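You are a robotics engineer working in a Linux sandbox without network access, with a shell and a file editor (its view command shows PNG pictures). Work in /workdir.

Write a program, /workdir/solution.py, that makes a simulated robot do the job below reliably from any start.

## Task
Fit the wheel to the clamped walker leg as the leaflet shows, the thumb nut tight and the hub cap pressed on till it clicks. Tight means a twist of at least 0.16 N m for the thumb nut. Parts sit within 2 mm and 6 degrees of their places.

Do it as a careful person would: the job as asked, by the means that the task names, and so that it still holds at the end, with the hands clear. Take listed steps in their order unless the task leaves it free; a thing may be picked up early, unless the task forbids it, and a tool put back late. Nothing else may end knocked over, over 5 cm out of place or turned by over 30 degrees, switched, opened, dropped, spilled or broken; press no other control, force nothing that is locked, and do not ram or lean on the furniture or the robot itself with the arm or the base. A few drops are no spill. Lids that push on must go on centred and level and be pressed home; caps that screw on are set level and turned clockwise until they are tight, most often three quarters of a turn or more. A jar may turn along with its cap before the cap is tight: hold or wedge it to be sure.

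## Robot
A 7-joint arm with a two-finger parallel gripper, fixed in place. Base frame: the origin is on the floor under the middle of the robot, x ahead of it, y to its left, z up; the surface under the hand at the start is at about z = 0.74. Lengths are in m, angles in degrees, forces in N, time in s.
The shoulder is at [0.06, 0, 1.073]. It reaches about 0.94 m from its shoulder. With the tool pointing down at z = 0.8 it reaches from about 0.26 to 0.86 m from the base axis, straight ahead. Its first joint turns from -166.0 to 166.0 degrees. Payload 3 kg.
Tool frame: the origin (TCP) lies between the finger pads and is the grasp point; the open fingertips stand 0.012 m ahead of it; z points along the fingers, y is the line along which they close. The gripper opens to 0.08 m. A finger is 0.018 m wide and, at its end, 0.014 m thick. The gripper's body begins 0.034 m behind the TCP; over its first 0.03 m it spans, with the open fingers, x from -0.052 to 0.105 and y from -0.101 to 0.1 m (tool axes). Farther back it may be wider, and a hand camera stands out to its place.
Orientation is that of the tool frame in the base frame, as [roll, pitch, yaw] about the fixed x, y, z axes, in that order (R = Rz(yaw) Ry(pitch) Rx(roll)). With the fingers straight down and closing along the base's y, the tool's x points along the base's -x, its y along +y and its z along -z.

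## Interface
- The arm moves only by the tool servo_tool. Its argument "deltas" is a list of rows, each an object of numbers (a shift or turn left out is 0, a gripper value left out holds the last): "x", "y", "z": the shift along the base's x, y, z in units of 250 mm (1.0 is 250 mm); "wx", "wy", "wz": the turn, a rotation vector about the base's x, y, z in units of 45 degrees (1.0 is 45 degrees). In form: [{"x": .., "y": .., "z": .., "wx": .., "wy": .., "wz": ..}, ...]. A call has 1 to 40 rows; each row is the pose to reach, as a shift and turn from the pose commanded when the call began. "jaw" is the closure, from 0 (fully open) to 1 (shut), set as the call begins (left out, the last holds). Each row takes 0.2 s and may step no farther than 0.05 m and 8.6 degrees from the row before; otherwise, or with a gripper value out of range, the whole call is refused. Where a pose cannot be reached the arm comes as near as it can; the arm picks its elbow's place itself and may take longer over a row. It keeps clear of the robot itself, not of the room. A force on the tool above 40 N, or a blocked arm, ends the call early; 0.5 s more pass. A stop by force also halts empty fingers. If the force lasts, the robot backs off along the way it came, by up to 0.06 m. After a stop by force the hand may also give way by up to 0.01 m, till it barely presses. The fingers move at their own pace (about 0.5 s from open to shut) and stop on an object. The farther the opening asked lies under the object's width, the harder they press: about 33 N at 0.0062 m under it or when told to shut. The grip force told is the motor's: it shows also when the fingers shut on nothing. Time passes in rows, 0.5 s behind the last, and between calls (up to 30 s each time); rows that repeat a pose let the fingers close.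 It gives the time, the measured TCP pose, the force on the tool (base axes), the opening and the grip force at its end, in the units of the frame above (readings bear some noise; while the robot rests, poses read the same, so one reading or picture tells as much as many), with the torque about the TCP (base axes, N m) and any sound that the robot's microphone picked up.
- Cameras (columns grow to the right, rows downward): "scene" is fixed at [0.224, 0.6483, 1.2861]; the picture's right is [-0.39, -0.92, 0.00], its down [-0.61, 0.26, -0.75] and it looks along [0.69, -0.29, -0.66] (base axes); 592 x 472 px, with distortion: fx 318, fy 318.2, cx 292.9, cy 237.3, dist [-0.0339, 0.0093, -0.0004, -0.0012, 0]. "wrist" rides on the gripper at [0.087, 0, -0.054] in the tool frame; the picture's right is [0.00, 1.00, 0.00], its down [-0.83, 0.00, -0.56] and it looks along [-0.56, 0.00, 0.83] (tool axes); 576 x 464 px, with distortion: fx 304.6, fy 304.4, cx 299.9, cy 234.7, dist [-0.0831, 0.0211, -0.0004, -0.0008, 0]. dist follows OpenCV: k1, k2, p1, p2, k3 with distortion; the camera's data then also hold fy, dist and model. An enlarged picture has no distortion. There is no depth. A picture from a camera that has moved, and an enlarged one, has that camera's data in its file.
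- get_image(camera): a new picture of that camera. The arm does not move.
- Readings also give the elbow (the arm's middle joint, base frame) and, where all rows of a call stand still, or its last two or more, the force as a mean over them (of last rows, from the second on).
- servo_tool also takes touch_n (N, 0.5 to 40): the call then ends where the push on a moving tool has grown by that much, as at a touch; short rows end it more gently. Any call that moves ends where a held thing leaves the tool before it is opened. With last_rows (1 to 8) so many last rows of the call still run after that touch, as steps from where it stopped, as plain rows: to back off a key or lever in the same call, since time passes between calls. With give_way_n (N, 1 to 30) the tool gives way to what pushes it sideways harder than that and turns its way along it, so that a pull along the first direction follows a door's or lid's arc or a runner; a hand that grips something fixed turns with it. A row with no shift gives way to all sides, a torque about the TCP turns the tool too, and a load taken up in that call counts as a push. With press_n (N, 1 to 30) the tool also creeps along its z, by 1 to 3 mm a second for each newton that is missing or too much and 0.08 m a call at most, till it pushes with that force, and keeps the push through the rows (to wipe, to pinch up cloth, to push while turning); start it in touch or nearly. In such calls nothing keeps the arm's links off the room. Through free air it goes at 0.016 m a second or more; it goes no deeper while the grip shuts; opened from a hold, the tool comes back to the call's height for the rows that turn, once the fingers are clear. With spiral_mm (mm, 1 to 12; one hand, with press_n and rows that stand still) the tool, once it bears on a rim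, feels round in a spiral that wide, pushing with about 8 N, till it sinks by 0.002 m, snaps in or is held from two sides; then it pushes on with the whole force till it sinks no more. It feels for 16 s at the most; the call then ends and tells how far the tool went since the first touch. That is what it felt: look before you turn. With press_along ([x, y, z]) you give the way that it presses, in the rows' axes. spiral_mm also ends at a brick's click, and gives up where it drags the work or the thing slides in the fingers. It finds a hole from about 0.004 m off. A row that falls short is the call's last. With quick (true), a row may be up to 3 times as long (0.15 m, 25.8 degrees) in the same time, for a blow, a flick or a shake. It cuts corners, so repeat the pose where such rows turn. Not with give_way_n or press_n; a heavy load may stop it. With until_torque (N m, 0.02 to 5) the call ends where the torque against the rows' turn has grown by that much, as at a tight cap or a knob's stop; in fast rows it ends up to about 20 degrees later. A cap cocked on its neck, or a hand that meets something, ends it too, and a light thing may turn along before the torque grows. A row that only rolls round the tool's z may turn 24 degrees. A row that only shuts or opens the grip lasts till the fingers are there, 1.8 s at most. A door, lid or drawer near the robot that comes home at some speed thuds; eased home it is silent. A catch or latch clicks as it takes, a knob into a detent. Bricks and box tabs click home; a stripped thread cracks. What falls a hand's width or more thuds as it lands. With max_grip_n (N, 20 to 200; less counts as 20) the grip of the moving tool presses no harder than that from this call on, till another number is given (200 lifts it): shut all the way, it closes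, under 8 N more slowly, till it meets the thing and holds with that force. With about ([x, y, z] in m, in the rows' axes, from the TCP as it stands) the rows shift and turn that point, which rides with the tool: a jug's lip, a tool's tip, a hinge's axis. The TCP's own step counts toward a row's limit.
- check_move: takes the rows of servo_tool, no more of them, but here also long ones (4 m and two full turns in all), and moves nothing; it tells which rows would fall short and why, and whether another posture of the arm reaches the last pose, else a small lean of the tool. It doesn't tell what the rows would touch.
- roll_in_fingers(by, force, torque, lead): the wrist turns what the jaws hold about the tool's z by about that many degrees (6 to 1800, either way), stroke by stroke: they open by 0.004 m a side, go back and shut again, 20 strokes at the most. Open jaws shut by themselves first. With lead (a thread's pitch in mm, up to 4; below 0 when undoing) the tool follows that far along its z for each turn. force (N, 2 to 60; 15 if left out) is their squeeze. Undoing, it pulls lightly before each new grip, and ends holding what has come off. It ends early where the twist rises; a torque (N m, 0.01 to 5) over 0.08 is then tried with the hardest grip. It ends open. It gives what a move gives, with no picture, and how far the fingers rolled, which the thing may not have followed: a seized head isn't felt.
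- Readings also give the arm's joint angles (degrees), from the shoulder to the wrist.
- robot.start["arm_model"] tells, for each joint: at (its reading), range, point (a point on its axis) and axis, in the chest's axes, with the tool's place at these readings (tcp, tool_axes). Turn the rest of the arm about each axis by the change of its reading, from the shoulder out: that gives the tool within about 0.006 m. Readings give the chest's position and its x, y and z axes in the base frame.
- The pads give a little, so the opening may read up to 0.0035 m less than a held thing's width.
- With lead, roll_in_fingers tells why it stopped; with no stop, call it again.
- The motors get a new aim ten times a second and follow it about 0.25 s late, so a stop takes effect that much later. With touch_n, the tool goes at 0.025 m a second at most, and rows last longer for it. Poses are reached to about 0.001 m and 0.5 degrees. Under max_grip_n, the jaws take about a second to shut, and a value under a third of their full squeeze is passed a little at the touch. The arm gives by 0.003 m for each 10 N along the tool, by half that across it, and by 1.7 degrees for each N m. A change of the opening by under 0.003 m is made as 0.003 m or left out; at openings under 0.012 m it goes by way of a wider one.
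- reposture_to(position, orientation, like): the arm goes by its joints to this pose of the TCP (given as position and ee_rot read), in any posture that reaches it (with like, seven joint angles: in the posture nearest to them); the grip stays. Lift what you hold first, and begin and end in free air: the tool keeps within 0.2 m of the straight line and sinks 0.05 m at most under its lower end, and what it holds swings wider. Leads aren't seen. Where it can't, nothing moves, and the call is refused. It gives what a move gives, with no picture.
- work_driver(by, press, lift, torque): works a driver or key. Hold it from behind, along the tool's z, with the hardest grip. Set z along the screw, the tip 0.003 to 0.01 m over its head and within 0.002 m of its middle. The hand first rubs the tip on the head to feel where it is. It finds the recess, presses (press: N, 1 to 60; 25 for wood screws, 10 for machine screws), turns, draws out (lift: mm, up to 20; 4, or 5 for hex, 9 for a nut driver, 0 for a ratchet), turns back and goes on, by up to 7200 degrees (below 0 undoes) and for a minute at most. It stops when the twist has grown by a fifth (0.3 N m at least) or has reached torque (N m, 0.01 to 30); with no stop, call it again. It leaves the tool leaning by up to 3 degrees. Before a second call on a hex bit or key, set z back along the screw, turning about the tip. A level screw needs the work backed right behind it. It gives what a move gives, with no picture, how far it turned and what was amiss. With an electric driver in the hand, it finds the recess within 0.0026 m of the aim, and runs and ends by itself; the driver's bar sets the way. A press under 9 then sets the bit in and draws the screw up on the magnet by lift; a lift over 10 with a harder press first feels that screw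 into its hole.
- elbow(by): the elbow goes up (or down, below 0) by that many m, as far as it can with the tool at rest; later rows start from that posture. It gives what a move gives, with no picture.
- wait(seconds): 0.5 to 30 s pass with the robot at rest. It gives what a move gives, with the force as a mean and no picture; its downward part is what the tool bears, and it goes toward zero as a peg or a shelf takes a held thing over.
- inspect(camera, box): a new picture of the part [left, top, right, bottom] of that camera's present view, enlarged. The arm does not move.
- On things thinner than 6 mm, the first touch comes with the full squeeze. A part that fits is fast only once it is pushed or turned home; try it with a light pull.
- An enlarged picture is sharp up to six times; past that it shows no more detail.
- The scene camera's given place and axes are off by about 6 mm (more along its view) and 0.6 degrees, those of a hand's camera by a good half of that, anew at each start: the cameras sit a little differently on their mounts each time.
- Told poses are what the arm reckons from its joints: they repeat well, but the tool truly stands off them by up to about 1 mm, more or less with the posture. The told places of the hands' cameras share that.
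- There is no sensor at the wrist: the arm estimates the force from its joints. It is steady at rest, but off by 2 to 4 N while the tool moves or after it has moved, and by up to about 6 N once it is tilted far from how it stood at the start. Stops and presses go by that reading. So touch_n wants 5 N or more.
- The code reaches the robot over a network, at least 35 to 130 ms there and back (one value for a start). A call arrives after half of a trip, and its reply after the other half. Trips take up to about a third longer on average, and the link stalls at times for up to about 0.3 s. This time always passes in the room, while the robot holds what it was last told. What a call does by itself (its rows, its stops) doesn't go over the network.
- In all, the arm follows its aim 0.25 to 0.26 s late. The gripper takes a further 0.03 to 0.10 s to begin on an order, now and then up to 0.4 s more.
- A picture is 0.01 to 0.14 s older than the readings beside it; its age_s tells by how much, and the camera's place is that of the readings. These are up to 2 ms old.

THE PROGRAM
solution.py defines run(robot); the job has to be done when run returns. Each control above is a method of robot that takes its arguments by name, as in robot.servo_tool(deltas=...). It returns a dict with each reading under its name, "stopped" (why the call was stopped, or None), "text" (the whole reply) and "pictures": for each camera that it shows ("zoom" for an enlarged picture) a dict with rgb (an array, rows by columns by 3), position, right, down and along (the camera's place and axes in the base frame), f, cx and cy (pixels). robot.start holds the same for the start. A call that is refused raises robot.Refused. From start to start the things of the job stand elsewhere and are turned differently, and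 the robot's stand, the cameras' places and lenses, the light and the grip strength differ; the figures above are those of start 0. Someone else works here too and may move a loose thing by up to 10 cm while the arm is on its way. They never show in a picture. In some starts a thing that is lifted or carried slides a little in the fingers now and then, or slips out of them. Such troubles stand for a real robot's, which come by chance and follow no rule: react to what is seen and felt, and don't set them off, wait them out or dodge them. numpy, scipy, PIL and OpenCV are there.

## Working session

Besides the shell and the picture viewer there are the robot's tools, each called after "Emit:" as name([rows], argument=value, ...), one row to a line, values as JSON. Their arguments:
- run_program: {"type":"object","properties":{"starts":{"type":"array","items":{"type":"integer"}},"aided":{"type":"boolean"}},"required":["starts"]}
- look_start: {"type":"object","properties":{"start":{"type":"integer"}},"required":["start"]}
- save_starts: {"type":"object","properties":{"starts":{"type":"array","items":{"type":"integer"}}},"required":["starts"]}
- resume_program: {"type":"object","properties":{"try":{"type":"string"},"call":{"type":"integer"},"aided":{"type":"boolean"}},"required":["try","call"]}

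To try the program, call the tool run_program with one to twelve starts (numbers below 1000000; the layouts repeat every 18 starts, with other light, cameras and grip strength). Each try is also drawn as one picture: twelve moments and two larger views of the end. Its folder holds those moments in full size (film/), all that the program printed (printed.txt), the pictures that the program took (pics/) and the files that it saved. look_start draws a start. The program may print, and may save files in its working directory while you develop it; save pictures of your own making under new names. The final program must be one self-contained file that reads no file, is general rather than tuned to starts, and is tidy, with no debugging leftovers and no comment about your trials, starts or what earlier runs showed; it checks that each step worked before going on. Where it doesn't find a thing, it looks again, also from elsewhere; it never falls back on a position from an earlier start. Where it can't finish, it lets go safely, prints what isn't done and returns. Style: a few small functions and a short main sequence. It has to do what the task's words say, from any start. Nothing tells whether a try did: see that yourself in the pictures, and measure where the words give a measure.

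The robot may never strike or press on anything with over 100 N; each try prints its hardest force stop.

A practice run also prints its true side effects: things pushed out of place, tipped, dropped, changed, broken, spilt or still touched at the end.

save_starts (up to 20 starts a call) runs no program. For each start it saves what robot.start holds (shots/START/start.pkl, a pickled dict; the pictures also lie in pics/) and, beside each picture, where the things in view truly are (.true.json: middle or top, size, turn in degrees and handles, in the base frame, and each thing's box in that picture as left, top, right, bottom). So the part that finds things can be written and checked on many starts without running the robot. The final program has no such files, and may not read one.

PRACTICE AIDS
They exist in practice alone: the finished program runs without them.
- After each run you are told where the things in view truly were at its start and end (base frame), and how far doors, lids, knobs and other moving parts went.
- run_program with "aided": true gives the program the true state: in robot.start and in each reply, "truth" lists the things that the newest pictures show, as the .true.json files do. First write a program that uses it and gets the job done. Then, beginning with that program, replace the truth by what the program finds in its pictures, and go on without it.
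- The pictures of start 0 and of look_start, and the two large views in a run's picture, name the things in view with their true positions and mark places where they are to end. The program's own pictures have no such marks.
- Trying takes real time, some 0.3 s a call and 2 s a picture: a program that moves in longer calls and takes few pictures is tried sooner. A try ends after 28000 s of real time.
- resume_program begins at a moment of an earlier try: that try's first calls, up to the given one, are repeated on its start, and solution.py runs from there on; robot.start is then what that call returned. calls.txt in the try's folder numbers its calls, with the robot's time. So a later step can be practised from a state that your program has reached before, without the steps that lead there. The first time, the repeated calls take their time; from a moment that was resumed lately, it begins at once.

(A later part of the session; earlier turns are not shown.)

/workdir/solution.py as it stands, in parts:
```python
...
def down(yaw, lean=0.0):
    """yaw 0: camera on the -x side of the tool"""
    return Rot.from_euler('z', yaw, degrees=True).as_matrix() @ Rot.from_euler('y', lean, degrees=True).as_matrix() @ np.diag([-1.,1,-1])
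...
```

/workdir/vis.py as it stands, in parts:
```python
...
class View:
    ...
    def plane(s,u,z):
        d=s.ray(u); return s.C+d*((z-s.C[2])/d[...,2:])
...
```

View /workdir/pics/m1.png

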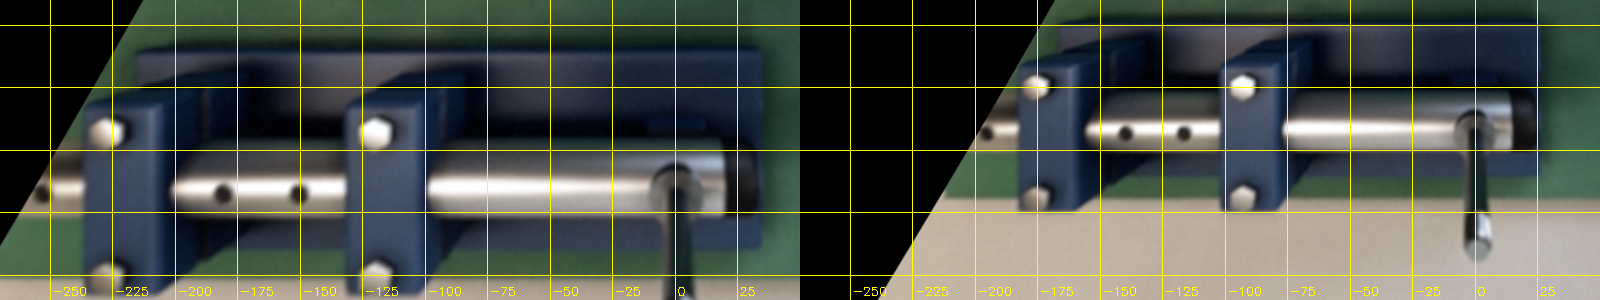

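```bash
cd /workdir; mkdir -p src; cat > src/a_head.py <<'E'
"""Fit a wheel to the clamped walker leg, in the leaflet's order.

Sleeve, bearing, wheel, bearing, washer, thumb nut and hub cap go on the upright
axle. All of them are round, so each is found by fitting its circles in enlarged
pictures of the hand camera: where it lies, how it sits in the fingers and where
it has come to rest. Lengths are in m and angles in degrees.
"""
from collections import namedtuple

import cv2
import numpy as np
from numpy.linalg import norm
from scipy.optimize import least_squares
from scipy.spatial.transform import Rotation

UP = np.array([0.0, 0.0, 1.0])
MM = 0.001

# ---------------------------------------------------------------- the kit

# A round edge: its radius, its depth under the part's top face, and whether
# only the half towards the camera shows.
Ring = namedtuple("Ring", "radius depth near", defaults=(0.0, False))
# A part's place is the middle of its top face. "band" is a ring of that face
# with the given colour, "grip" the height of the TCP over it when gripping.
Part = namedtuple("Part", "name width radius height grip colour band rings")

SLEEVE = Part("spacer sleeve", 19 * MM, 9.5 * MM, 14 * MM, 1 * MM, "black", (5.8 * MM, 8.6 * MM),
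              (Ring(9.47 * MM), Ring(5.25 * MM), Ring(9.5 * MM, 13.8 * MM, True)))
BEARING = Part("bearing", 22 * MM, 11 * MM, 7 * MM, 6.5 * MM, "red", (7.2 * MM, 8.6 * MM),
               (Ring(9.43 * MM), Ring(6.27 * MM)))
WHEEL = Part("wheel", 36 * MM, 63.5 * MM, 34 * MM, 1.5 * MM, "grey", (22 * MM, 42 * MM),
             (Ring(18 * MM), Ring(12.6 * MM), Ring(51.8 * MM, 5.9 * MM), Ring(47.8 * MM, 5.9 * MM)))
WASHER = Part("washer", 24 * MM, 12 * MM, 2 * MM, 8 * MM, "brass", (5.5 * MM, 10.5 * MM),
              (Ring(11.96 * MM), Ring(4.43 * MM)))
NUT = Part("thumb nut", 27 * MM, 13.5 * MM, 13 * MM, 2 * MM, "grey", (5.5 * MM, 11 * MM),
           (Ring(12.52 * MM), Ring(4.38 * MM)))
CAP = Part("hub cap", 35 * MM, 17.6 * MM, 11.2 * MM, 4.7 * MM, "red", (0.0, 14 * MM),
           (Ring(17.55 * MM), Ring(17.55 * MM, 11.2 * MM, True)))
LOOSE_PARTS = (SLEEVE, BEARING, WHEEL, WASHER, NUT, CAP)

# The leaflet's steps, each with the height of the part's place over the axle's tip.
Step = namedtuple("Step", "name part seat")
STEPS = (Step("spacer sleeve", SLEEVE, -49.2 * MM), Step("lower bearing", BEARING, -42.2 * MM),
         Step("wheel", WHEEL, -13.1 * MM), Step("upper bearing", BEARING, -11.3 * MM),
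         Step("washer", WASHER, -9.3 * MM), Step("thumb nut", NUT, 3.7 * MM),
         Step("hub cap", CAP, 6.9 * MM))

AXLE_RINGS = (Ring(3.03 * MM), Ring(9.08 * MM, 63.3 * MM))  # the tip and the collar
AXLE_RADIUS = 4 * MM
AXLE_HEIGHT = 115 * MM             # of its tip over the board
PEG_HEIGHT = 7 * MM                # the bearings and the washer lie on pegs
BOARD_SIZE = np.array([0.54, 0.29])
BOARD_THICKNESS = 9 * MM
AXLE_ON_BOARD = np.array([0.02, -0.085])
# Plate, tube and clamps: (from, to) along the leg from the axle, half width, height.
LEG_BOXES = ((-0.215, 0.035, 0.040, 0.012), (-0.250, 0.028, 0.014, 0.052),
             (-0.195, -0.080, 0.032, 0.063))
THREAD_PITCH_MM = 1.25
TIGHT_NM = 0.16

# ---------------------------------------------------------------- the hand

FINGERTIP = 12.4 * MM              # ahead of the TCP
PALM = 34 * MM                     # behind the TCP
# Body, rear bracket, camera and wrist as (low corner, high corner) in tool axes.
HAND_BOXES = (((-0.023, -0.102, -0.100), (0.023, 0.102, -0.034)),
              ((-0.053, -0.020, -0.090), (-0.023, 0.020, -0.044)),
              ((0.068, -0.016, -0.085), (0.106, 0.016, -0.046)),
              ((-0.050, -0.080, -0.140), (0.080, 0.050, -0.104)))
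EASY_REACH = 0.775                 # from the first joint's axis, fingers down


class Stuck(Exception):
    """The job cannot go on."""


class Missed(Exception):
    """This attempt at a step failed; another may succeed."""


# ---------------------------------------------------------------- geometry

def unit(vector):
    return vector / norm(vector)


def heading(vector):
    return np.degrees(np.arctan2(vector[1], vector[0]))


def wrapped(angle):
    return (angle + 180) % 360 - 180


def turn(axis, angle):
    return Rotation.from_rotvec(np.asarray(axis) * angle, degrees=True).as_matrix()


def tilt_of(axis):
    return np.degrees(np.arccos(np.clip(axis[2], -1, 1)))


def frame_on(axis):
    """The least rotation that takes the vertical to this axis."""
    normal = np.cross(UP, axis)
    return turn(unit(normal), tilt_of(axis)) if norm(normal) > 1e-9 else np.eye(3)


def pointing_down(yaw, lean=0.0):
    """Tool axes with the camera looking along yaw and the wrist leant to the camera's side."""
    return turn(UP, yaw) @ turn([0, 1, 0], -lean) @ np.diag([-1.0, 1.0, -1.0])


def at_height(point, z):
    return np.array([point[0], point[1], z])


E
cat > src/b_vision.py <<'E'
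# ---------------------------------------------------------------- pictures

Sighting = namedtuple("Sighting", "centre axis quality")


def camera_pose(picture):
    axes = np.column_stack([picture["right"], picture["down"], picture["along"]])
    return np.array(picture["position"], float), Rotation.from_matrix(axes).as_matrix()


class View:
    """A picture with its lens and the camera's place and axes."""

    def __init__(self, picture, place, axes):
        self.rgb = picture["rgb"]
        self.place, self.axes = place, axes
        self.focal = np.array([picture["f"], picture.get("fy", picture["f"])])
        self.middle = np.array([picture["cx"], picture["cy"]])
        self.distortion = np.array(picture.get("dist", np.zeros(5)), float)

    def pixels(self, points):
        """Where points fall in the picture; far outside if they are beside or behind it."""
        local = (points - self.place) @ self.axes
        flat = local[..., :2] / np.maximum(local[..., 2:], 1e-6)
        x, y = flat[..., :1], flat[..., 1:]
        r2 = np.minimum(x * x + y * y, 3.0)
        k1, k2, p1, p2, k3 = self.distortion
        skew = np.concatenate([2 * p1 * x * y + p2 * (r2 + 2 * x * x),
                               2 * p2 * x * y + p1 * (r2 + 2 * y * y)], -1)
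        bent = flat * (1 + r2 * (k1 + r2 * (k2 + r2 * k3))) + skew
        return np.where(r2 < 3.0, bent * self.focal + self.middle, -1e3)

    def on_plane(self, pixels, point, normal):
        """Where pixels of an enlarged (undistorted) picture meet a plane."""
        rays = np.column_stack([(pixels - self.middle) / self.focal, np.ones(len(pixels))]) @ self.axes.T
        return self.place + rays * ((point - self.place) @ normal / (rays @ normal))[:, None]

    def colours(self, points):
        """The colours at a grid of points, NaN outside the picture."""
        pixels = self.pixels(points).astype(np.float32)
        rgb = self.rgb.astype(np.float32)
        steps = norm(np.diff(pixels[len(pixels) // 2], axis=0), axis=-1)
        blur = 0.35 * float(np.clip(np.median(steps), 2.0, 10.0))
        return cv2.remap(cv2.GaussianBlur(rgb, (0, 0), blur), pixels[..., 0], pixels[..., 1],
                         cv2.INTER_LINEAR, borderValue=(np.nan,) * 3)


def plane_grid(centre, frame, half, step):
    """A grid of points on the plane through centre that the frame's x and y span."""
    nx, ny = np.round(np.broadcast_to(half, 2) / step).astype(int)
    x, y = np.meshgrid(np.arange(-nx, nx + 1) * step, np.arange(-ny, ny + 1) * step)
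    return centre + x[..., None] * frame[:, 0] + y[..., None] * frame[:, 1]


def mosaic(views, points):
    """The colours at a grid of points, each from the first view that shows it."""
    colours = views[0].colours(points)
    for view in views[1:]:
        colours = np.where(np.isnan(colours), view.colours(points), colours)
    return colours


def greenness(rgb):
    return np.nan_to_num((rgb[..., 1] - np.maximum(rgb[..., 0], rgb[..., 2])) / (rgb[..., 1] + 15))


def blueness(rgb):
    return np.nan_to_num((rgb[..., 2] - np.maximum(rgb[..., 0], rgb[..., 1])) / (rgb[..., 2] + 15))


def band_colour(views, part, centre, axis):
    """The median colour of the part's coloured band, were it at this place."""
    angles = np.linspace(0, 2 * np.pi, 60, endpoint=False)
    spokes = np.column_stack([np.cos(angles), np.sin(angles)]) @ frame_on(axis)[:, :2].T
    points = centre + spokes[:, None] * np.linspace(*part.band, 12)[:, None]
    colours = mosaic(views, points).reshape(-1, 3)
    colours = colours[~np.isnan(colours[:, 0])]
    return np.median(colours, axis=0) if len(colours) else np.array([0.0, 255.0, 0.0])


def has_colour(part, rgb):
    red, green, blue = rgb + 8
    chroma = 1 - min(red, green, blue) / max(red, green, blue)
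    return {"red": red > 1.4 * max(green, blue),
            "brass": 0.85 * green < red < 1.9 * green and (blue < 0.75 * green or green > 235),
            "grey": chroma < 0.35,
            "black": chroma < 0.4 and green < 130}[part.colour]


def edge_directions(colours):
    """Each pixel's edge direction as a doubled angle, of length 1 at a clear edge and 0 at none."""
    smooth = cv2.GaussianBlur(np.sqrt(colours + 4), (5, 5), 0.8)
    gy, gx = np.gradient(smooth, axis=(0, 1))
    xx, yy, xy = (gx * gx).sum(-1), (gy * gy).sum(-1), (gx * gy).sum(-1)
    return [np.nan_to_num(f / (xx + yy + 0.03)) for f in (xx - yy, 2 * xy)]


def ring_match(directions, radius, towards=None):
    """How well a circle of this radius in pixels (or its half towards a side) fits round each pixel."""
    size = int(radius) + 3
    y, x = np.mgrid[-size:size + 1, -size:size + 1]
    weight = np.exp(-((np.hypot(x, y) - radius) / 0.9) ** 2)
    if towards is not None:
        weight = weight * (x * towards[0] + y * towards[1] > 0.3 * radius)
    angle = 2 * np.arctan2(y, x)
    return sum(cv2.filter2D(field, -1, (weight * wave / weight.sum()).astype(np.float32),
                            borderType=cv2.BORDER_CONSTANT)
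               for field, wave in zip(directions, (np.cos(angle), np.sin(angle))))


def ring_scores(views, rings, centre, frame, half, step):
    """Places on a grid round centre, and how well the rings fit at each in views from one spot."""
    margin = int(max(ring.radius for ring in rings) / step) + 4
    grid = plane_grid(centre, frame, np.add(half, margin * step), step)
    towards = unit((views[0].place - centre) @ frame[:, :2])
    directions = {depth: edge_directions(mosaic(views, grid - depth * frame[:, 2]))
                  for depth in {ring.depth for ring in rings}}
    scores = np.mean([ring_match(directions[ring.depth], ring.radius / step, towards if ring.near else None)
                      for ring in rings], axis=0)
    inner = np.s_[margin:-margin, margin:-margin]
    return grid[inner], scores[inner]


def peaks(places, scores, least, apart):
    """The local bests of a score map, best first, as (score, place)."""
    best = (scores >= cv2.dilate(scores, np.ones((apart, apart)))) & (scores > least)
    return sorted(zip(scores[best], places[best]), key=lambda peak: -peak[0])


def ring_edges(view, ring, centre, axis, window, axle=None):
    """The pixels of the strongest edge within a window along a ring, and how many were sought."""
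    angles = np.linspace(0, 2 * np.pi, 90, endpoint=False)
    spokes = np.column_stack([np.cos(angles), np.sin(angles)]) @ frame_on(axis)[:, :2].T
    middle = centre - ring.depth * axis
    towards = view.place - middle
    towards = unit(towards - (towards @ axis) * axis)
    shown = spokes @ towards > 0.3 if ring.near else np.ones(len(spokes), bool)
    if axle is not None and middle[2] < axle[2] - MM:
        aside = np.abs(spokes @ np.cross(axis, towards)) * ring.radius
        shown &= (spokes @ towards > 0) | (aside > 1.6 * AXLE_RADIUS)
    spokes = spokes[shown]
    offsets = np.linspace(-window, window, 25)
    colours = view.colours(middle + spokes[:, None] * (ring.radius + offsets)[:, None])
    slope = norm(np.gradient(np.sqrt(colours + 4), offsets, axis=1), axis=-1)
    inside = ~np.isnan(slope).any(1)
    spokes, slope = spokes[inside], slope[inside] + 1e-9
    weight = (slope / slope.max(1, keepdims=True)) ** 8
    radii = ring.radius + weight @ offsets / weight.sum(1)
    clear = (slope.max(1) * 2 * window > 0.35) & (np.abs(slope.argmax(1) - 12) < 11)
    return view.pixels(middle + spokes[clear] * radii[clear, None]), len(spokes)


def ring_misfit(view, ring, pixels, centre, axis):
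    middle = centre - ring.depth * axis
    return norm(view.on_plane(pixels, middle, axis) - middle, axis=1) - ring.radius


def fit_rings(views, rings, centre, axis, leeway=(3 * MM, 3.0), axle=None):
    """Refine a rough place and axis, each loosely held within its leeway, to the rings' edges."""
    frame = frame_on(axis)
    pairs = [(view, ring) for view in views for ring in rings]
    fine = [max(0.1 * MM, 0.005 * ring.radius) for _, ring in pairs]

    def pose(x):
        return centre + x[:3] * leeway[0], unit(frame @ [*np.radians(x[3:] * leeway[1]), 1.0])

    def misfits(x):
        return np.concatenate([ring_misfit(view, ring, pixels, *pose(x)) / scale
                               for (view, ring), (pixels, _), scale in zip(pairs, edges, fine)])

    x = np.zeros(5)
    for width in (7, 5, 4, 4):
        edges = [ring_edges(view, ring, *pose(x), width * scale, axle)
                 for (view, ring), scale in zip(pairs, fine)]
        x = least_squares(lambda x: np.r_[np.arcsinh(misfits(x) * 2) / 2, x], x, max_nfev=20).x
    sought = max(sum(count for _, count in edges), 60 * len(views))
    return Sighting(*pose(x), np.sum(np.abs(misfits(x)) < 1.0) / sought)


def find_part(view, part, guesses, half, axle=None):
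    """The best fit of a part within half of any guessed (place, axis), or None."""
    step = np.clip(part.radius / 45, 0.25 * MM, 0.5 * MM)
    rough = []
    for centre, axis in guesses:
        found = peaks(*ring_scores([view], part.rings, centre, frame_on(axis), half, step), 0.15, 9)
        rough += [(score, place, axis) for score, place in found[:2]]
    rough.sort(key=lambda guess: -guess[0])
    fits = [fit_rings([view], part.rings, place, axis, axle=axle) for _, place, axis in rough[:3]]
    fits = [fit for fit in fits
            if fit.quality > 0.4 and has_colour(part, band_colour([view], part, fit.centre, fit.axis))]
    return max(fits, key=lambda fit: fit.quality, default=None)


def spot_parts(views, part, centre, frame, half):
    """The places, likeliest first, where a part may lie on a level plane."""
    rings = [ring for ring in part.rings if not ring.near]
    step = 1 * MM if part is WHEEL else 0.6 * MM
    found = peaks(*ring_scores(views, rings, centre, frame, half, step), 0.3, 15)
    return [(score, place) for score, place in found[:30]
            if has_colour(part, band_colour(views, part, place, UP))]


E
cat > src/c_arm.py <<'E'
# ---------------------------------------------------------------- arm and camera

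class Arm:
    """Moves the tool to poses in the base frame and keeps the latest readings."""

    def __init__(self, robot):
        self.robot = robot
        self.shoulder = np.add(robot.start["chest position"], robot.start["arm_model"]["point"][0])
        self.holding = None
        self.read(robot.start)
        self.aim_here()

    def read(self, reply):
        self.reply = reply
        self.place = np.array(reply["position"], float)
        self.axes = Rotation.from_euler("xyz", reply["ee_rot"], degrees=True).as_matrix()
        self.force = np.array(reply["ft_force"], float)
        self.opening = reply["grip_width"]

    def aim_here(self):
        self.aim, self.aim_axes = self.place, self.axes

    def row(self, place, axes):
        rotation = Rotation.from_matrix(axes @ self.aim_axes.T).as_rotvec(degrees=True)
        values = np.r_[(place - self.aim) / 0.25, rotation / 45]
        return dict(zip(("x", "y", "z", "wx", "wy", "wz"), values.tolist()))

    def follow(self, poses, **options):
        """Run through poses; tells whether the tool got to the last one."""
        for first in range(0, len(poses), 16):
            batch = poses[first:first + 16]
            self.read(self.robot.servo_tool(deltas=[self.row(*pose) for pose in batch], **options))
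            self.aim, self.aim_axes = batch[-1]
            cut_short = self.reply["stopped"] or "short by" in self.reply["text"]
            if cut_short:
                self.aim_here()
            self.check_hold()
            if cut_short:
                return False
        return True

    def move(self, place, axes=None, step=0.035, rest=0, **options):
        """Go straight to a pose in rows of this step, and rest there for some rows."""
        axes = self.aim_axes if axes is None else axes
        shift = place - self.aim
        rotation = Rotation.from_matrix(axes @ self.aim_axes.T).as_rotvec(degrees=True)
        count = int(max(norm(shift) / step, norm(rotation) / 8)) + 1
        shares = np.minimum(np.arange(1, count + rest + 1) / count, 1)
        return self.follow([(self.aim + shift * share, turn(rotation, share) @ self.aim_axes)
                            for share in shares], **options)

    def settle(self, place, axes=None):
        """Go to a pose in free air and take out what the arm misses it by."""
        axes = self.aim_axes if axes is None else axes
        self.move(place, axes, rest=2)
        for _ in range(2):
            skew = np.degrees(Rotation.from_matrix(axes @ self.axes.T).magnitude())
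            if norm((place - self.place) * [1, 1, 0.5]) < 0.6 * MM and skew < 0.6:
                break
            self.aim_here()
            self.move(place, axes, rest=2)

    def lower(self, z, force, step=2 * MM):
        """Go straight down to this height or till the push grows by force; tells whether it got there."""
        return self.move(at_height(self.aim, z), step=step, touch_n=force)

    def can_reach(self, *poses):
        reply = self.robot.check_move(deltas=[self.row(*pose) for pose in poses])
        return "would fall short" not in reply["text"]

    def within_reach(self, place):
        """The nearest place at this height that the arm reaches with ease."""
        out = (place - self.shoulder) * [1, 1, 0]
        return place - unit(out) * (norm(out) - np.clip(norm(out), 0.3, EASY_REACH))

    def open_to(self, width):
        self.holding = None
        self.read(self.robot.servo_tool(deltas=[{}] * 2, jaw=float(np.clip(1 - width / 0.08, 0, 1))))

    def grip(self, part):
        self.read(self.robot.servo_tool(deltas=[{}] * 3, jaw=1.0))
        self.holding = part
        self.check_hold()

    def check_hold(self):
        part = self.holding
        if part and not -4.5 * MM < self.opening - part.width < 2 * MM:
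            self.holding = None
            raise Missed(f"the {part.name} is not in the fingers")


class Camera:
    """The hand camera, placed by the tool's pose and its own mount."""

    def __init__(self, arm):
        self.arm = arm
        self.lens = arm.robot.start["pictures"]["wrist"]
        place, axes = camera_pose(self.lens)
        self.offset, self.tilt = (place - arm.place) @ arm.axes, arm.axes.T @ axes

    def view(self, picture):
        arm = self.arm
        return View(picture, arm.place + arm.axes @ self.offset, arm.axes @ self.tilt)

    def whole(self):
        return self.view(self.arm.robot.get_image(camera="wrist")["pictures"]["wrist"])

    def enlarged(self, middle, width):
        size = np.array(self.lens["rgb"].shape[1::-1])
        half = np.clip(width / size[0], 1 / 6, 0.95) * size / 2
        middle = np.clip(middle, half, size - half)
        box = np.round(np.r_[middle - half, middle + half]).astype(int).tolist()
        return self.view(self.arm.robot.inspect(camera="wrist", box=box)["pictures"]["zoom"])

    def close_up(self, point, radius):
        """An enlarged picture of what lies within a radius of a point."""
        view = self.view(self.lens)
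        depth = max((point - view.place) @ view.axes[:, 2], 0.05)
        return self.enlarged(view.pixels(point), 2.3 * radius * view.focal[0] / depth)

    def tiles(self):
        """Enlarged pictures that cover the view above the fingers."""
        height, width = self.lens["rgb"].shape[:2]
        return [self.enlarged(np.array([x * width, y * height]), 0.37 * width)
                for y in (0.18, 0.52) for x in (0.5, 0.18, 0.82)]

    def calibrate(self, views, poses, rings, centres):
        """Correct the mount so that views of level rings agree; gives their place and the misfit."""
        edges = [[ring_edges(view, ring, centre, UP, 0.4 * MM)[0] for ring in rings]
                 for view, centre in zip(views, centres)]
        centre = np.median(centres, axis=0)

        def mount(x):
            return self.offset + x[:3] * 3 * MM, self.tilt @ turn(x[3:6], 0.4)

        def misfits(x):
            offset, tilt = mount(x)
            parts = []
            for view, (place, axes), found in zip(views, poses, edges):
                view.place, view.axes = place + axes @ offset, axes @ tilt
                parts += [ring_misfit(view, ring, pixels, centre + x[6:] * MM, UP)
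                          for ring, pixels in zip(rings, found)]
            return np.concatenate(parts)

        x = least_squares(lambda x: np.r_[misfits(x) / MM, x[:6]], np.zeros(9), loss="soft_l1").x
        misfit = np.percentile(np.abs(misfits(x)), 90)
        if misfit < 0.5 * MM:
            self.offset, self.tilt = mount(x)
            return centre + x[6:] * MM
        return None


E
cat > src/d_bench.py <<'E'
# ---------------------------------------------------------------- the bench

def board_outline(view, centre, half):
    """Middle, axes and size of the largest green patch; its y axis points away from the blue leg."""
    step = 2.5 * MM
    grid = plane_grid(centre, np.eye(3), half, step)
    colours = view.colours(grid)
    green = greenness(colours)
    least = max(0.1, 0.5 * np.median(green[green > 0.11])) if (green > 0.11).any() else 1
    mask = cv2.morphologyEx((green > least).astype(np.uint8), cv2.MORPH_OPEN, np.ones((3, 3)))
    count, labels, stats, _ = cv2.connectedComponentsWithStats(mask)
    if count < 2 or stats[1:, cv2.CC_STAT_AREA].max() * step ** 2 < 0.01:
        return None
    patch = grid[labels == 1 + stats[1:, cv2.CC_STAT_AREA].argmax()][:, :2]
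    middle, size, angle = cv2.minAreaRect(patch.astype(np.float32))
    frame = turn(UP, angle if size[0] > size[1] else angle + 90)
    middle = at_height(middle, centre[2])
    local = (grid[blueness(colours) > 0.15] - middle) @ frame
    leg = local[(np.abs(local[:, :2]) < BOARD_SIZE / 2).all(1)]
    if len(leg) and np.median(leg[:, 1]) > 0:
        frame = frame @ turn(UP, 180)
    return middle, frame, np.sort(size)[::-1] if len(leg) * step ** 2 > 0.003 else np.zeros(2)


class Bench:
    """What is known of the work place, and the looking that keeps it up to date."""

    def __init__(self, arm):
        self.arm, self.camera = arm, Camera(arm)
        self.board = np.array([0.0, 0.0, 0.74 + BOARD_THICKNESS])  # the middle of its top
        self.frame = np.eye(3)                                     # x along the leg, towards the axle
        self.axle = self.board + AXLE_HEIGHT * UP                  # its tip
        self.places = {part: [] for part in LOOSE_PARTS}           # last seen, likeliest first
        self.pegs = []
        self.fitted = []

    @property
    def yaw(self):
        """The yaw at which the camera looks across the board at the leg."""
        return heading(-self.frame[:, 1])

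    @property
    def travel_height(self):
        return self.axle[2] + 0.05

    def travel(self, place, axes):
        """Go up, across above everything on the board, and down."""
        arm = self.arm
        if arm.place[2] < self.travel_height - 5 * MM:
            arm.move(at_height(arm.aim, self.travel_height), step=0.025)
        arm.move(at_height(place, max(place[2], self.travel_height)), axes, rest=1)
        if place[2] < self.travel_height:
            arm.move(place, axes, step=0.025, rest=1)

    def hover(self, point, yaw, height, back=0.0, lean=0.0):
        """Bring the TCP this high over a point and back from it, to look at it."""
        place = point + height * UP - back * turn(UP, yaw)[:, 0]
        self.travel(self.arm.within_reach(place), pointing_down(yaw, lean))

    def yaw_within_range(self, place, yaw):
        """The nearest yaw that the wrist joint allows at a place."""
        outward = heading(place - self.arm.shoulder)
        return outward + np.clip(wrapped(yaw - outward), -95, 140)

    # -- the board

    def glimpse_board(self, views):
        for view in views:
            outline = board_outline(view, at_height(self.arm.shoulder, self.board[2]), 1.1)
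            if outline:
                yield outline

    def find_board(self):
        pictures = self.arm.robot.start["pictures"].values()
        seen = list(self.glimpse_board(View(picture, *camera_pose(picture)) for picture in pictures))
        guesses = [middle for middle, _, size in sorted(seen, key=lambda outline: -outline[2].prod())]
        guesses += [at_height(self.arm.shoulder + 0.6 * turn(UP, angle)[:, 0], self.board[2])
                    for angle in (45, 0, -45, -90, 0, 90)]
        for middle in guesses:
            yaw = heading(middle - self.arm.shoulder)
            for _ in range(3):
                self.hover(middle, self.yaw_within_range(middle, yaw), 0.36, back=0.11)
                outline = board_outline(self.camera.whole(), middle, 0.5)
                if outline is None:
                    break
                middle, frame, size = outline
                if np.abs(size - BOARD_SIZE).max() < 0.02:
                    self.board, self.frame = middle, frame
                    self.axle = middle + frame @ [*AXLE_ON_BOARD, AXLE_HEIGHT]
                    return
                yaw = yaw + wrapped(2 * (heading(frame[:, 1]) - yaw)) / 2
        raise Stuck("the kit board is not to be seen")

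    # -- loose parts

    def survey(self, parts, along=0.0, across=0.0, swing=0.0):
        """Look down on the board, or on a spot beside its middle, and note where parts lie."""
        middle = self.board + self.frame @ [along, across, 0]
        self.hover(middle, self.yaw_within_range(middle, self.yaw + swing), 0.30, back=0.06)
        tiles = self.camera.tiles()
        for part in parts:
            rest = PEG_HEIGHT if part in (BEARING, WASHER) else 0.0
            found = spot_parts(tiles, part, middle + (rest + part.height) * UP, self.frame, (0.32, 0.2))
            self.places[part] = [place for _, place in found if self.may_lie_at(part, place)][:3]

    def may_lie_at(self, part, place):
        return True

    # -- exact measures

    def calibrate_camera(self):
        """Look at a bearing from several sides to find how the camera sits, and the board's height."""
        arm, camera = self.arm, self.camera
        for attempt in range(4):
            if attempt or not self.places[BEARING]:
                self.survey([BEARING], along=-0.05 * attempt)
            for place in self.places[BEARING][:2]:
                views, poses, centres = [], [], []
                for swing, height, back, lean in ((0, 0.16, -0.06, 0), (0, 0.08, 0, 0), (-45, 0.08, 0, 0),
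                                                  (0, 0.12, 0.06, 22), (90, 0.08, 0, 0)):
                    self.hover(place, self.yaw_within_range(place, self.yaw + swing), height, back, lean)
                    view = camera.close_up(place, 0.025)
                    seen = find_part(view, BEARING, [(place, UP)], 0.014)
                    if seen is None:
                        break
                    place = seen.centre
                    views.append(view), poses.append((arm.place, arm.axes)), centres.append(place)
                else:
                    top = camera.calibrate(views, poses, BEARING.rings, centres)
                    if top is not None:
                        rise = top[2] - BEARING.height - PEG_HEIGHT - self.board[2]
                        self.board, self.axle = self.board + rise * UP, self.axle + rise * UP
                        return
        raise Stuck("no bearing is to be seen clearly")

    def find_axle(self):
        views = []
        for swing in (-40, 50, 0):
            self.hover(self.axle, self.yaw_within_range(self.axle, self.yaw + swing), 0.05)
            views.append(self.camera.close_up(self.axle - 0.03 * UP, 0.042))
        maps = [ring_scores([view], AXLE_RINGS, self.axle, np.eye(3), 0.015, 0.25 * MM) for view in views]
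        found = peaks(maps[0][0], np.mean([scores for _, scores in maps], axis=0), 0.15, 9)
        fits = [fit_rings(views, AXLE_RINGS, place, UP, (2 * MM, 0.05), place) for _, place in found[:3]]
        print(found[:3], fits)
        self.axle = max(fits, key=lambda fit: fit.quality).centre


E
cat > src/z_collect.py <<'E'
def run(robot):
    arm = Arm(robot); bench = Bench(arm)
    bench.find_board(); print('board', bench.board, bench.yaw)
    TAG[0]='survey'; bench.survey(LOOSE_PARTS)
    for p in LOOSE_PARTS: print(p.name, np.round(bench.places[p],4).tolist())
    TAG[0]='calib'; o=bench.camera.offset; bench.calibrate_camera(); print('mount', o, bench.camera.offset, bench.board)
    TAG[0]='axle'; print(bench.axle); bench.find_axle(); print('axle', bench.axle)
    for p in LOOSE_PARTS:
        TAG[0]=p.name
        for place in bench.places[p][:1]:
            bench.hover(place, bench.yaw, 0.075)
            v=bench.camera.close_up(place, p.radius+0.014)
            print(p.name, find_part(v,p,[(place,UP)],0.012))
    print(robot.check_move(deltas=[{'z':0.1}]))
E
cat > src/dev.py <<'E'


# ---- development logging
import pickle as _pk, time as _tm
np.set_printoptions(precision=4, suppress=True, linewidth=200)
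TAG=['start']; _LOG=[]
_view0=Camera.view
def _view(self, picture):
    v=_view0(self,picture)
    if picture is not self.lens:
        _LOG.append(dict(tag=TAG[0],pic={k:(x if k!='rgb' else cv2.imencode('.png',x)[1]) for k,x in dict(picture).items()},place=v.place,axes=v.axes,p=self.arm.place,R=self.arm.axes,t=self.arm.reply['t']))
    return v
Camera.view=_view
_run0=run
def run(robot):
    t=_tm.time()
    try: _run0(robot)
    finally:
        _pk.dump(_LOG,open('log.pkl','wb')); print('pictures',len(_LOG),'cpu',round(_tm.process_time(),1),'wall',round(_tm.time()-t))
E
cat src/a_head.py src/b_vision.py src/c_arm.py src/d_bench.py src/z_collect.py src/dev.py > solution.py; python3 -c "import solution"
```

```text
(no output)
```

Emit:
run_program(starts=[0,5])

```text
start 0: the program ran to its end; ended at 87 s after 58 calls; force stops 0; side effects: none; picture: runs/011_start0/film.png
truly, at the start (base frame, m): spacer sleeve middle [0.529, 0.388, 0.756], turned 49.0 degrees; wheel bearing middle [0.455, 0.22, 0.759], turned -90.0 degrees; walker wheel middle [0.522, 0.63, 0.766], turned -5.0 degrees; wheel bearing middle [0.53, 0.22, 0.759], turned -90.0 degrees; brass washer middle [0.455, 0.295, 0.758], turned -90.0 degrees; thumb nut middle [0.518, 0.502, 0.755], turned 47.0 degrees; hub cap middle [0.525, 0.32, 0.757], turned -90.0 degrees; clamped walker leg middle [0.615, 0.333, 0.806], turned -90.0 degrees; wheel kit board middle [0.53, 0.42, 0.75], turned -90.0 degrees; day cup middle [0.61, 0.026, 0.755], turned -90.0 degrees
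truly, at the end (base frame, m): spacer sleeve middle [0.529, 0.388, 0.756], turned 49.0 degrees; wheel bearing middle [0.455, 0.22, 0.759], turned -90.0 degrees; walker wheel middle [0.522, 0.63, 0.766], turned -5.0 degrees; wheel bearing middle [0.53, 0.22, 0.759], turned -90.0 degrees; brass washer middle [0.455, 0.295, 0.758], turned -90.0 degrees; thumb nut middle [0.518, 0.502, 0.755], turned 47.0 degrees; hub cap middle [0.46, 0.377, 0.757], turned -86.0 degrees; clamped walker leg middle [0.615, 0.333, 0.806], turned -90.0 degrees; wheel kit board middle [0.53, 0.42, 0.75], turned -90.0 degrees; day cup middle [0.68, 0.047, 0.755], turned -90.0 degrees; timer battery middle [0.76, 0.033, 0.769], turned -90.0 degrees; walker wheel leaflet middle [0.896, 0.491, 0.873], turned -77.0 degrees; battery block middle [0.76, 0.01, 0.749], turned -90.0 degrees
board [0.5276 0.4226 0.749 ] -1.2722218725854067e-14
spacer sleeve [[0.5288, 0.392, 0.763], [0.6224, 0.3386, 0.763], [0.6224, 0.242, 0.763]]
bearing [[0.4562, 0.2246, 0.763], [0.53, 0.2252, 0.763], [0.5228, 0.323, 0.763]]
wheel [[0.5216, 0.6336, 0.783], [0.5136, 0.3336, 0.783], [0.5076, 0.4996, 0.783]]
washer [[0.4562, 0.299, 0.758], [0.4538, 0.2906, 0.758]]
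thumb nut [[0.455, 0.3002, 0.762], [0.5174, 0.5054, 0.762], [0.4556, 0.2252, 0.762]]
hub cap [[0.5252, 0.3248, 0.7602], [0.5294, 0.2312, 0.7602], [0.4514, 0.2288, 0.7602]]
mount [ 0.0866 -0.001  -0.0522] [ 0.0877 -0.0016 -0.0548] [0.5276 0.4226 0.75  ]
[0.6126 0.4426 0.865 ]
[(np.float32(0.62516207), array([0.6148, 0.4411, 0.865 ])), (np.float32(0.18347771), array([0.6078, 0.4461, 0.865 ])), (np.float32(0.1520584), array([0.6103, 0.4531, 0.865 ]))] [Sighting(centre=array([0.6147, 0.441 , 0.865 ]), axis=array([-0.0007, -0.0004,  1.    ]), quality=np.float64(0.4820295983086681)), Sighting(centre=array([0.6078, 0.4462, 0.8652]), axis=array([ 0.0002, -0.0002,  1.    ]), quality=np.float64(0.18046709129511676)), Sighting(centre=array([0.6099, 0.4531, 0.8658]), axis=array([ 0.0011, -0.0002,  1.    ]), quality=np.float64(0.2076271186440678))]
axle [0.6147 0.441  0.865 ]
spacer sleeve Sighting(centre=array([0.5289, 0.3893, 0.7636]), axis=array([0.0052, 0.0052, 1.    ]), quality=np.float64(0.5622119815668203))
bearing Sighting(centre=array([0.4551, 0.2209, 0.7633]), axis=array([0.0004, 0.0019, 1.    ]), quality=np.float64(0.9722222222222222))
wheel Sighting(centre=array([0.5211, 0.631 , 0.7843]), axis=array([-0.0074,  0.0019,  1.    ]), quality=np.float64(0.625))
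washer Sighting(centre=array([0.4549, 0.296 , 0.7597]), axis=array([0.0015, 0.0045, 1.    ]), quality=np.float64(0.7111111111111111))
thumb nut None
hub cap None
{'stopped': None, 'text': 'every row is in reach', 'every row is in reach': '', 'pictures': {}}
pictures 21 cpu 21.3 wall 54

start 5: the program ran to its end; ended at 85 s after 58 calls; force stops 0; side effects: none; picture: runs/011_start5/film.png
truly, at the start (base frame, m): spacer sleeve middle [0.665, -0.137, 0.756], turned -133.0 degrees; wheel bearing middle [0.477, -0.237, 0.759], turned -135.0 degrees; walker wheel middle [0.801, 0.03, 0.766], turned -81.0 degrees; wheel bearing middle [0.53, -0.29, 0.759], turned -135.0 degrees; brass washer middle [0.53, -0.184, 0.758], turned -135.0 degrees; thumb nut middle [0.591, -0.146, 0.755], turned 163.0 degrees; hub cap middle [0.714, -0.12, 0.757], turned 129.0 degrees; day cup middle [0.45, -0.484, 0.755], turned -135.0 degrees; clamped walker leg middle [0.67, -0.27, 0.806], turned -135.0 degrees; day cup middle [0.398, -0.535, 0.755], turned -135.0 degrees; day cup middle [0.514, -0.518, 0.755], turned -135.0 degrees; day cup middle [0.463, -0.569, 0.755], turned -135.0 degrees; wheel kit board middle [0.672, -0.148, 0.75], turned -135.0 degrees; day cup middle [0.346, -0.587, 0.755], turned -135.0 degrees; timer battery middle [0.561, -0.585, 0.769], turned -135.0 degrees; day cup middle [0.412, -0.62, 0.755], turned -135.0 degrees
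truly, at the end (base frame, m): spacer sleeve middle [0.665, -0.137, 0.756], turned -133.0 degrees; wheel bearing middle [0.477, -0.237, 0.759], turned -135.0 degrees; walker wheel middle [0.801, 0.03, 0.766], turned -81.0 degrees; wheel bearing middle [0.53, -0.29, 0.759], turned -135.0 degrees; brass washer middle [0.53, -0.184, 0.758], turned -135.0 degrees; thumb nut middle [0.591, -0.146, 0.755], turned 163.0 degrees; hub cap middle [0.714, -0.12, 0.757], turned 129.0 degrees; wheel kit board middle [0.672, -0.148, 0.75], turned -135.0 degrees; clamped walker leg middle [0.67, -0.27, 0.806], turned -135.0 degrees; walker wheel leaflet middle [0.836, -0.465, 0.873], turned -128.0 degrees
board [ 0.6684 -0.147   0.749 ] -45.0
spacer sleeve [[0.6638, -0.1356, 0.763], [0.6756, -0.2722, 0.763], [0.6065, -0.3414, 0.763]]
bearing [[0.4762, -0.2349, 0.763], [0.5288, -0.2875, 0.763], [0.7053, -0.1212, 0.763]]
wheel [[0.8007, 0.0319, 0.783], [0.5885, -0.1378, 0.783], [0.5313, -0.1725, 0.783]]
washer [[0.5297, -0.1823, 0.758], [0.5908, -0.1449, 0.758]]
thumb nut [[0.5297, -0.1806, 0.762], [0.5904, -0.1436, 0.762], [0.8114, 0.035, 0.762]]
hub cap [[0.7134, -0.1182, 0.7602], [0.5335, -0.282, 0.7602], [0.4822, -0.2306, 0.7602]]
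mount [ 0.0871 -0.0008 -0.052 ] [ 0.0874 -0.0025 -0.0527] [ 0.6684 -0.147   0.7503]
[ 0.7427 -0.193   0.8653]
[(np.float32(0.60100275), array([ 0.7457, -0.1948,  0.8653]))] [Sighting(centre=array([ 0.7459, -0.1949,  0.8647]), axis=array([-0.0001, -0.0015,  1.    ]), quality=np.float64(0.5116279069767442))]
axle [ 0.7459 -0.1949  0.8647]
spacer sleeve Sighting(centre=array([ 0.6643, -0.1377,  0.7638]), axis=array([ 0.0106, -0.0041,  0.9999]), quality=np.float64(0.6036866359447005))
bearing Sighting(centre=array([ 0.4772, -0.2373,  0.7638]), axis=array([ 0.0002, -0.0035,  1.    ]), quality=np.float64(1.0))
wheel Sighting(centre=array([0.8007, 0.0304, 0.7836]), axis=array([-0.0017, -0.0022,  1.    ]), quality=np.float64(0.7472222222222222))
washer Sighting(centre=array([ 0.53  , -0.1846,  0.7594]), axis=array([0.0117, 0.0013, 0.9999]), quality=np.float64(0.6666666666666666))
thumb nut None
hub cap Sighting(centre=array([ 0.7142, -0.1208,  0.7611]), axis=array([-0.0006, -0.003 ,  1.    ]), quality=np.float64(0.9606299212598425))
{'stopped': None, 'text': 'every row is in reach', 'every row is in reach': '', 'pictures': {}}
pictures 21 cpu 21.2 wall 53
```

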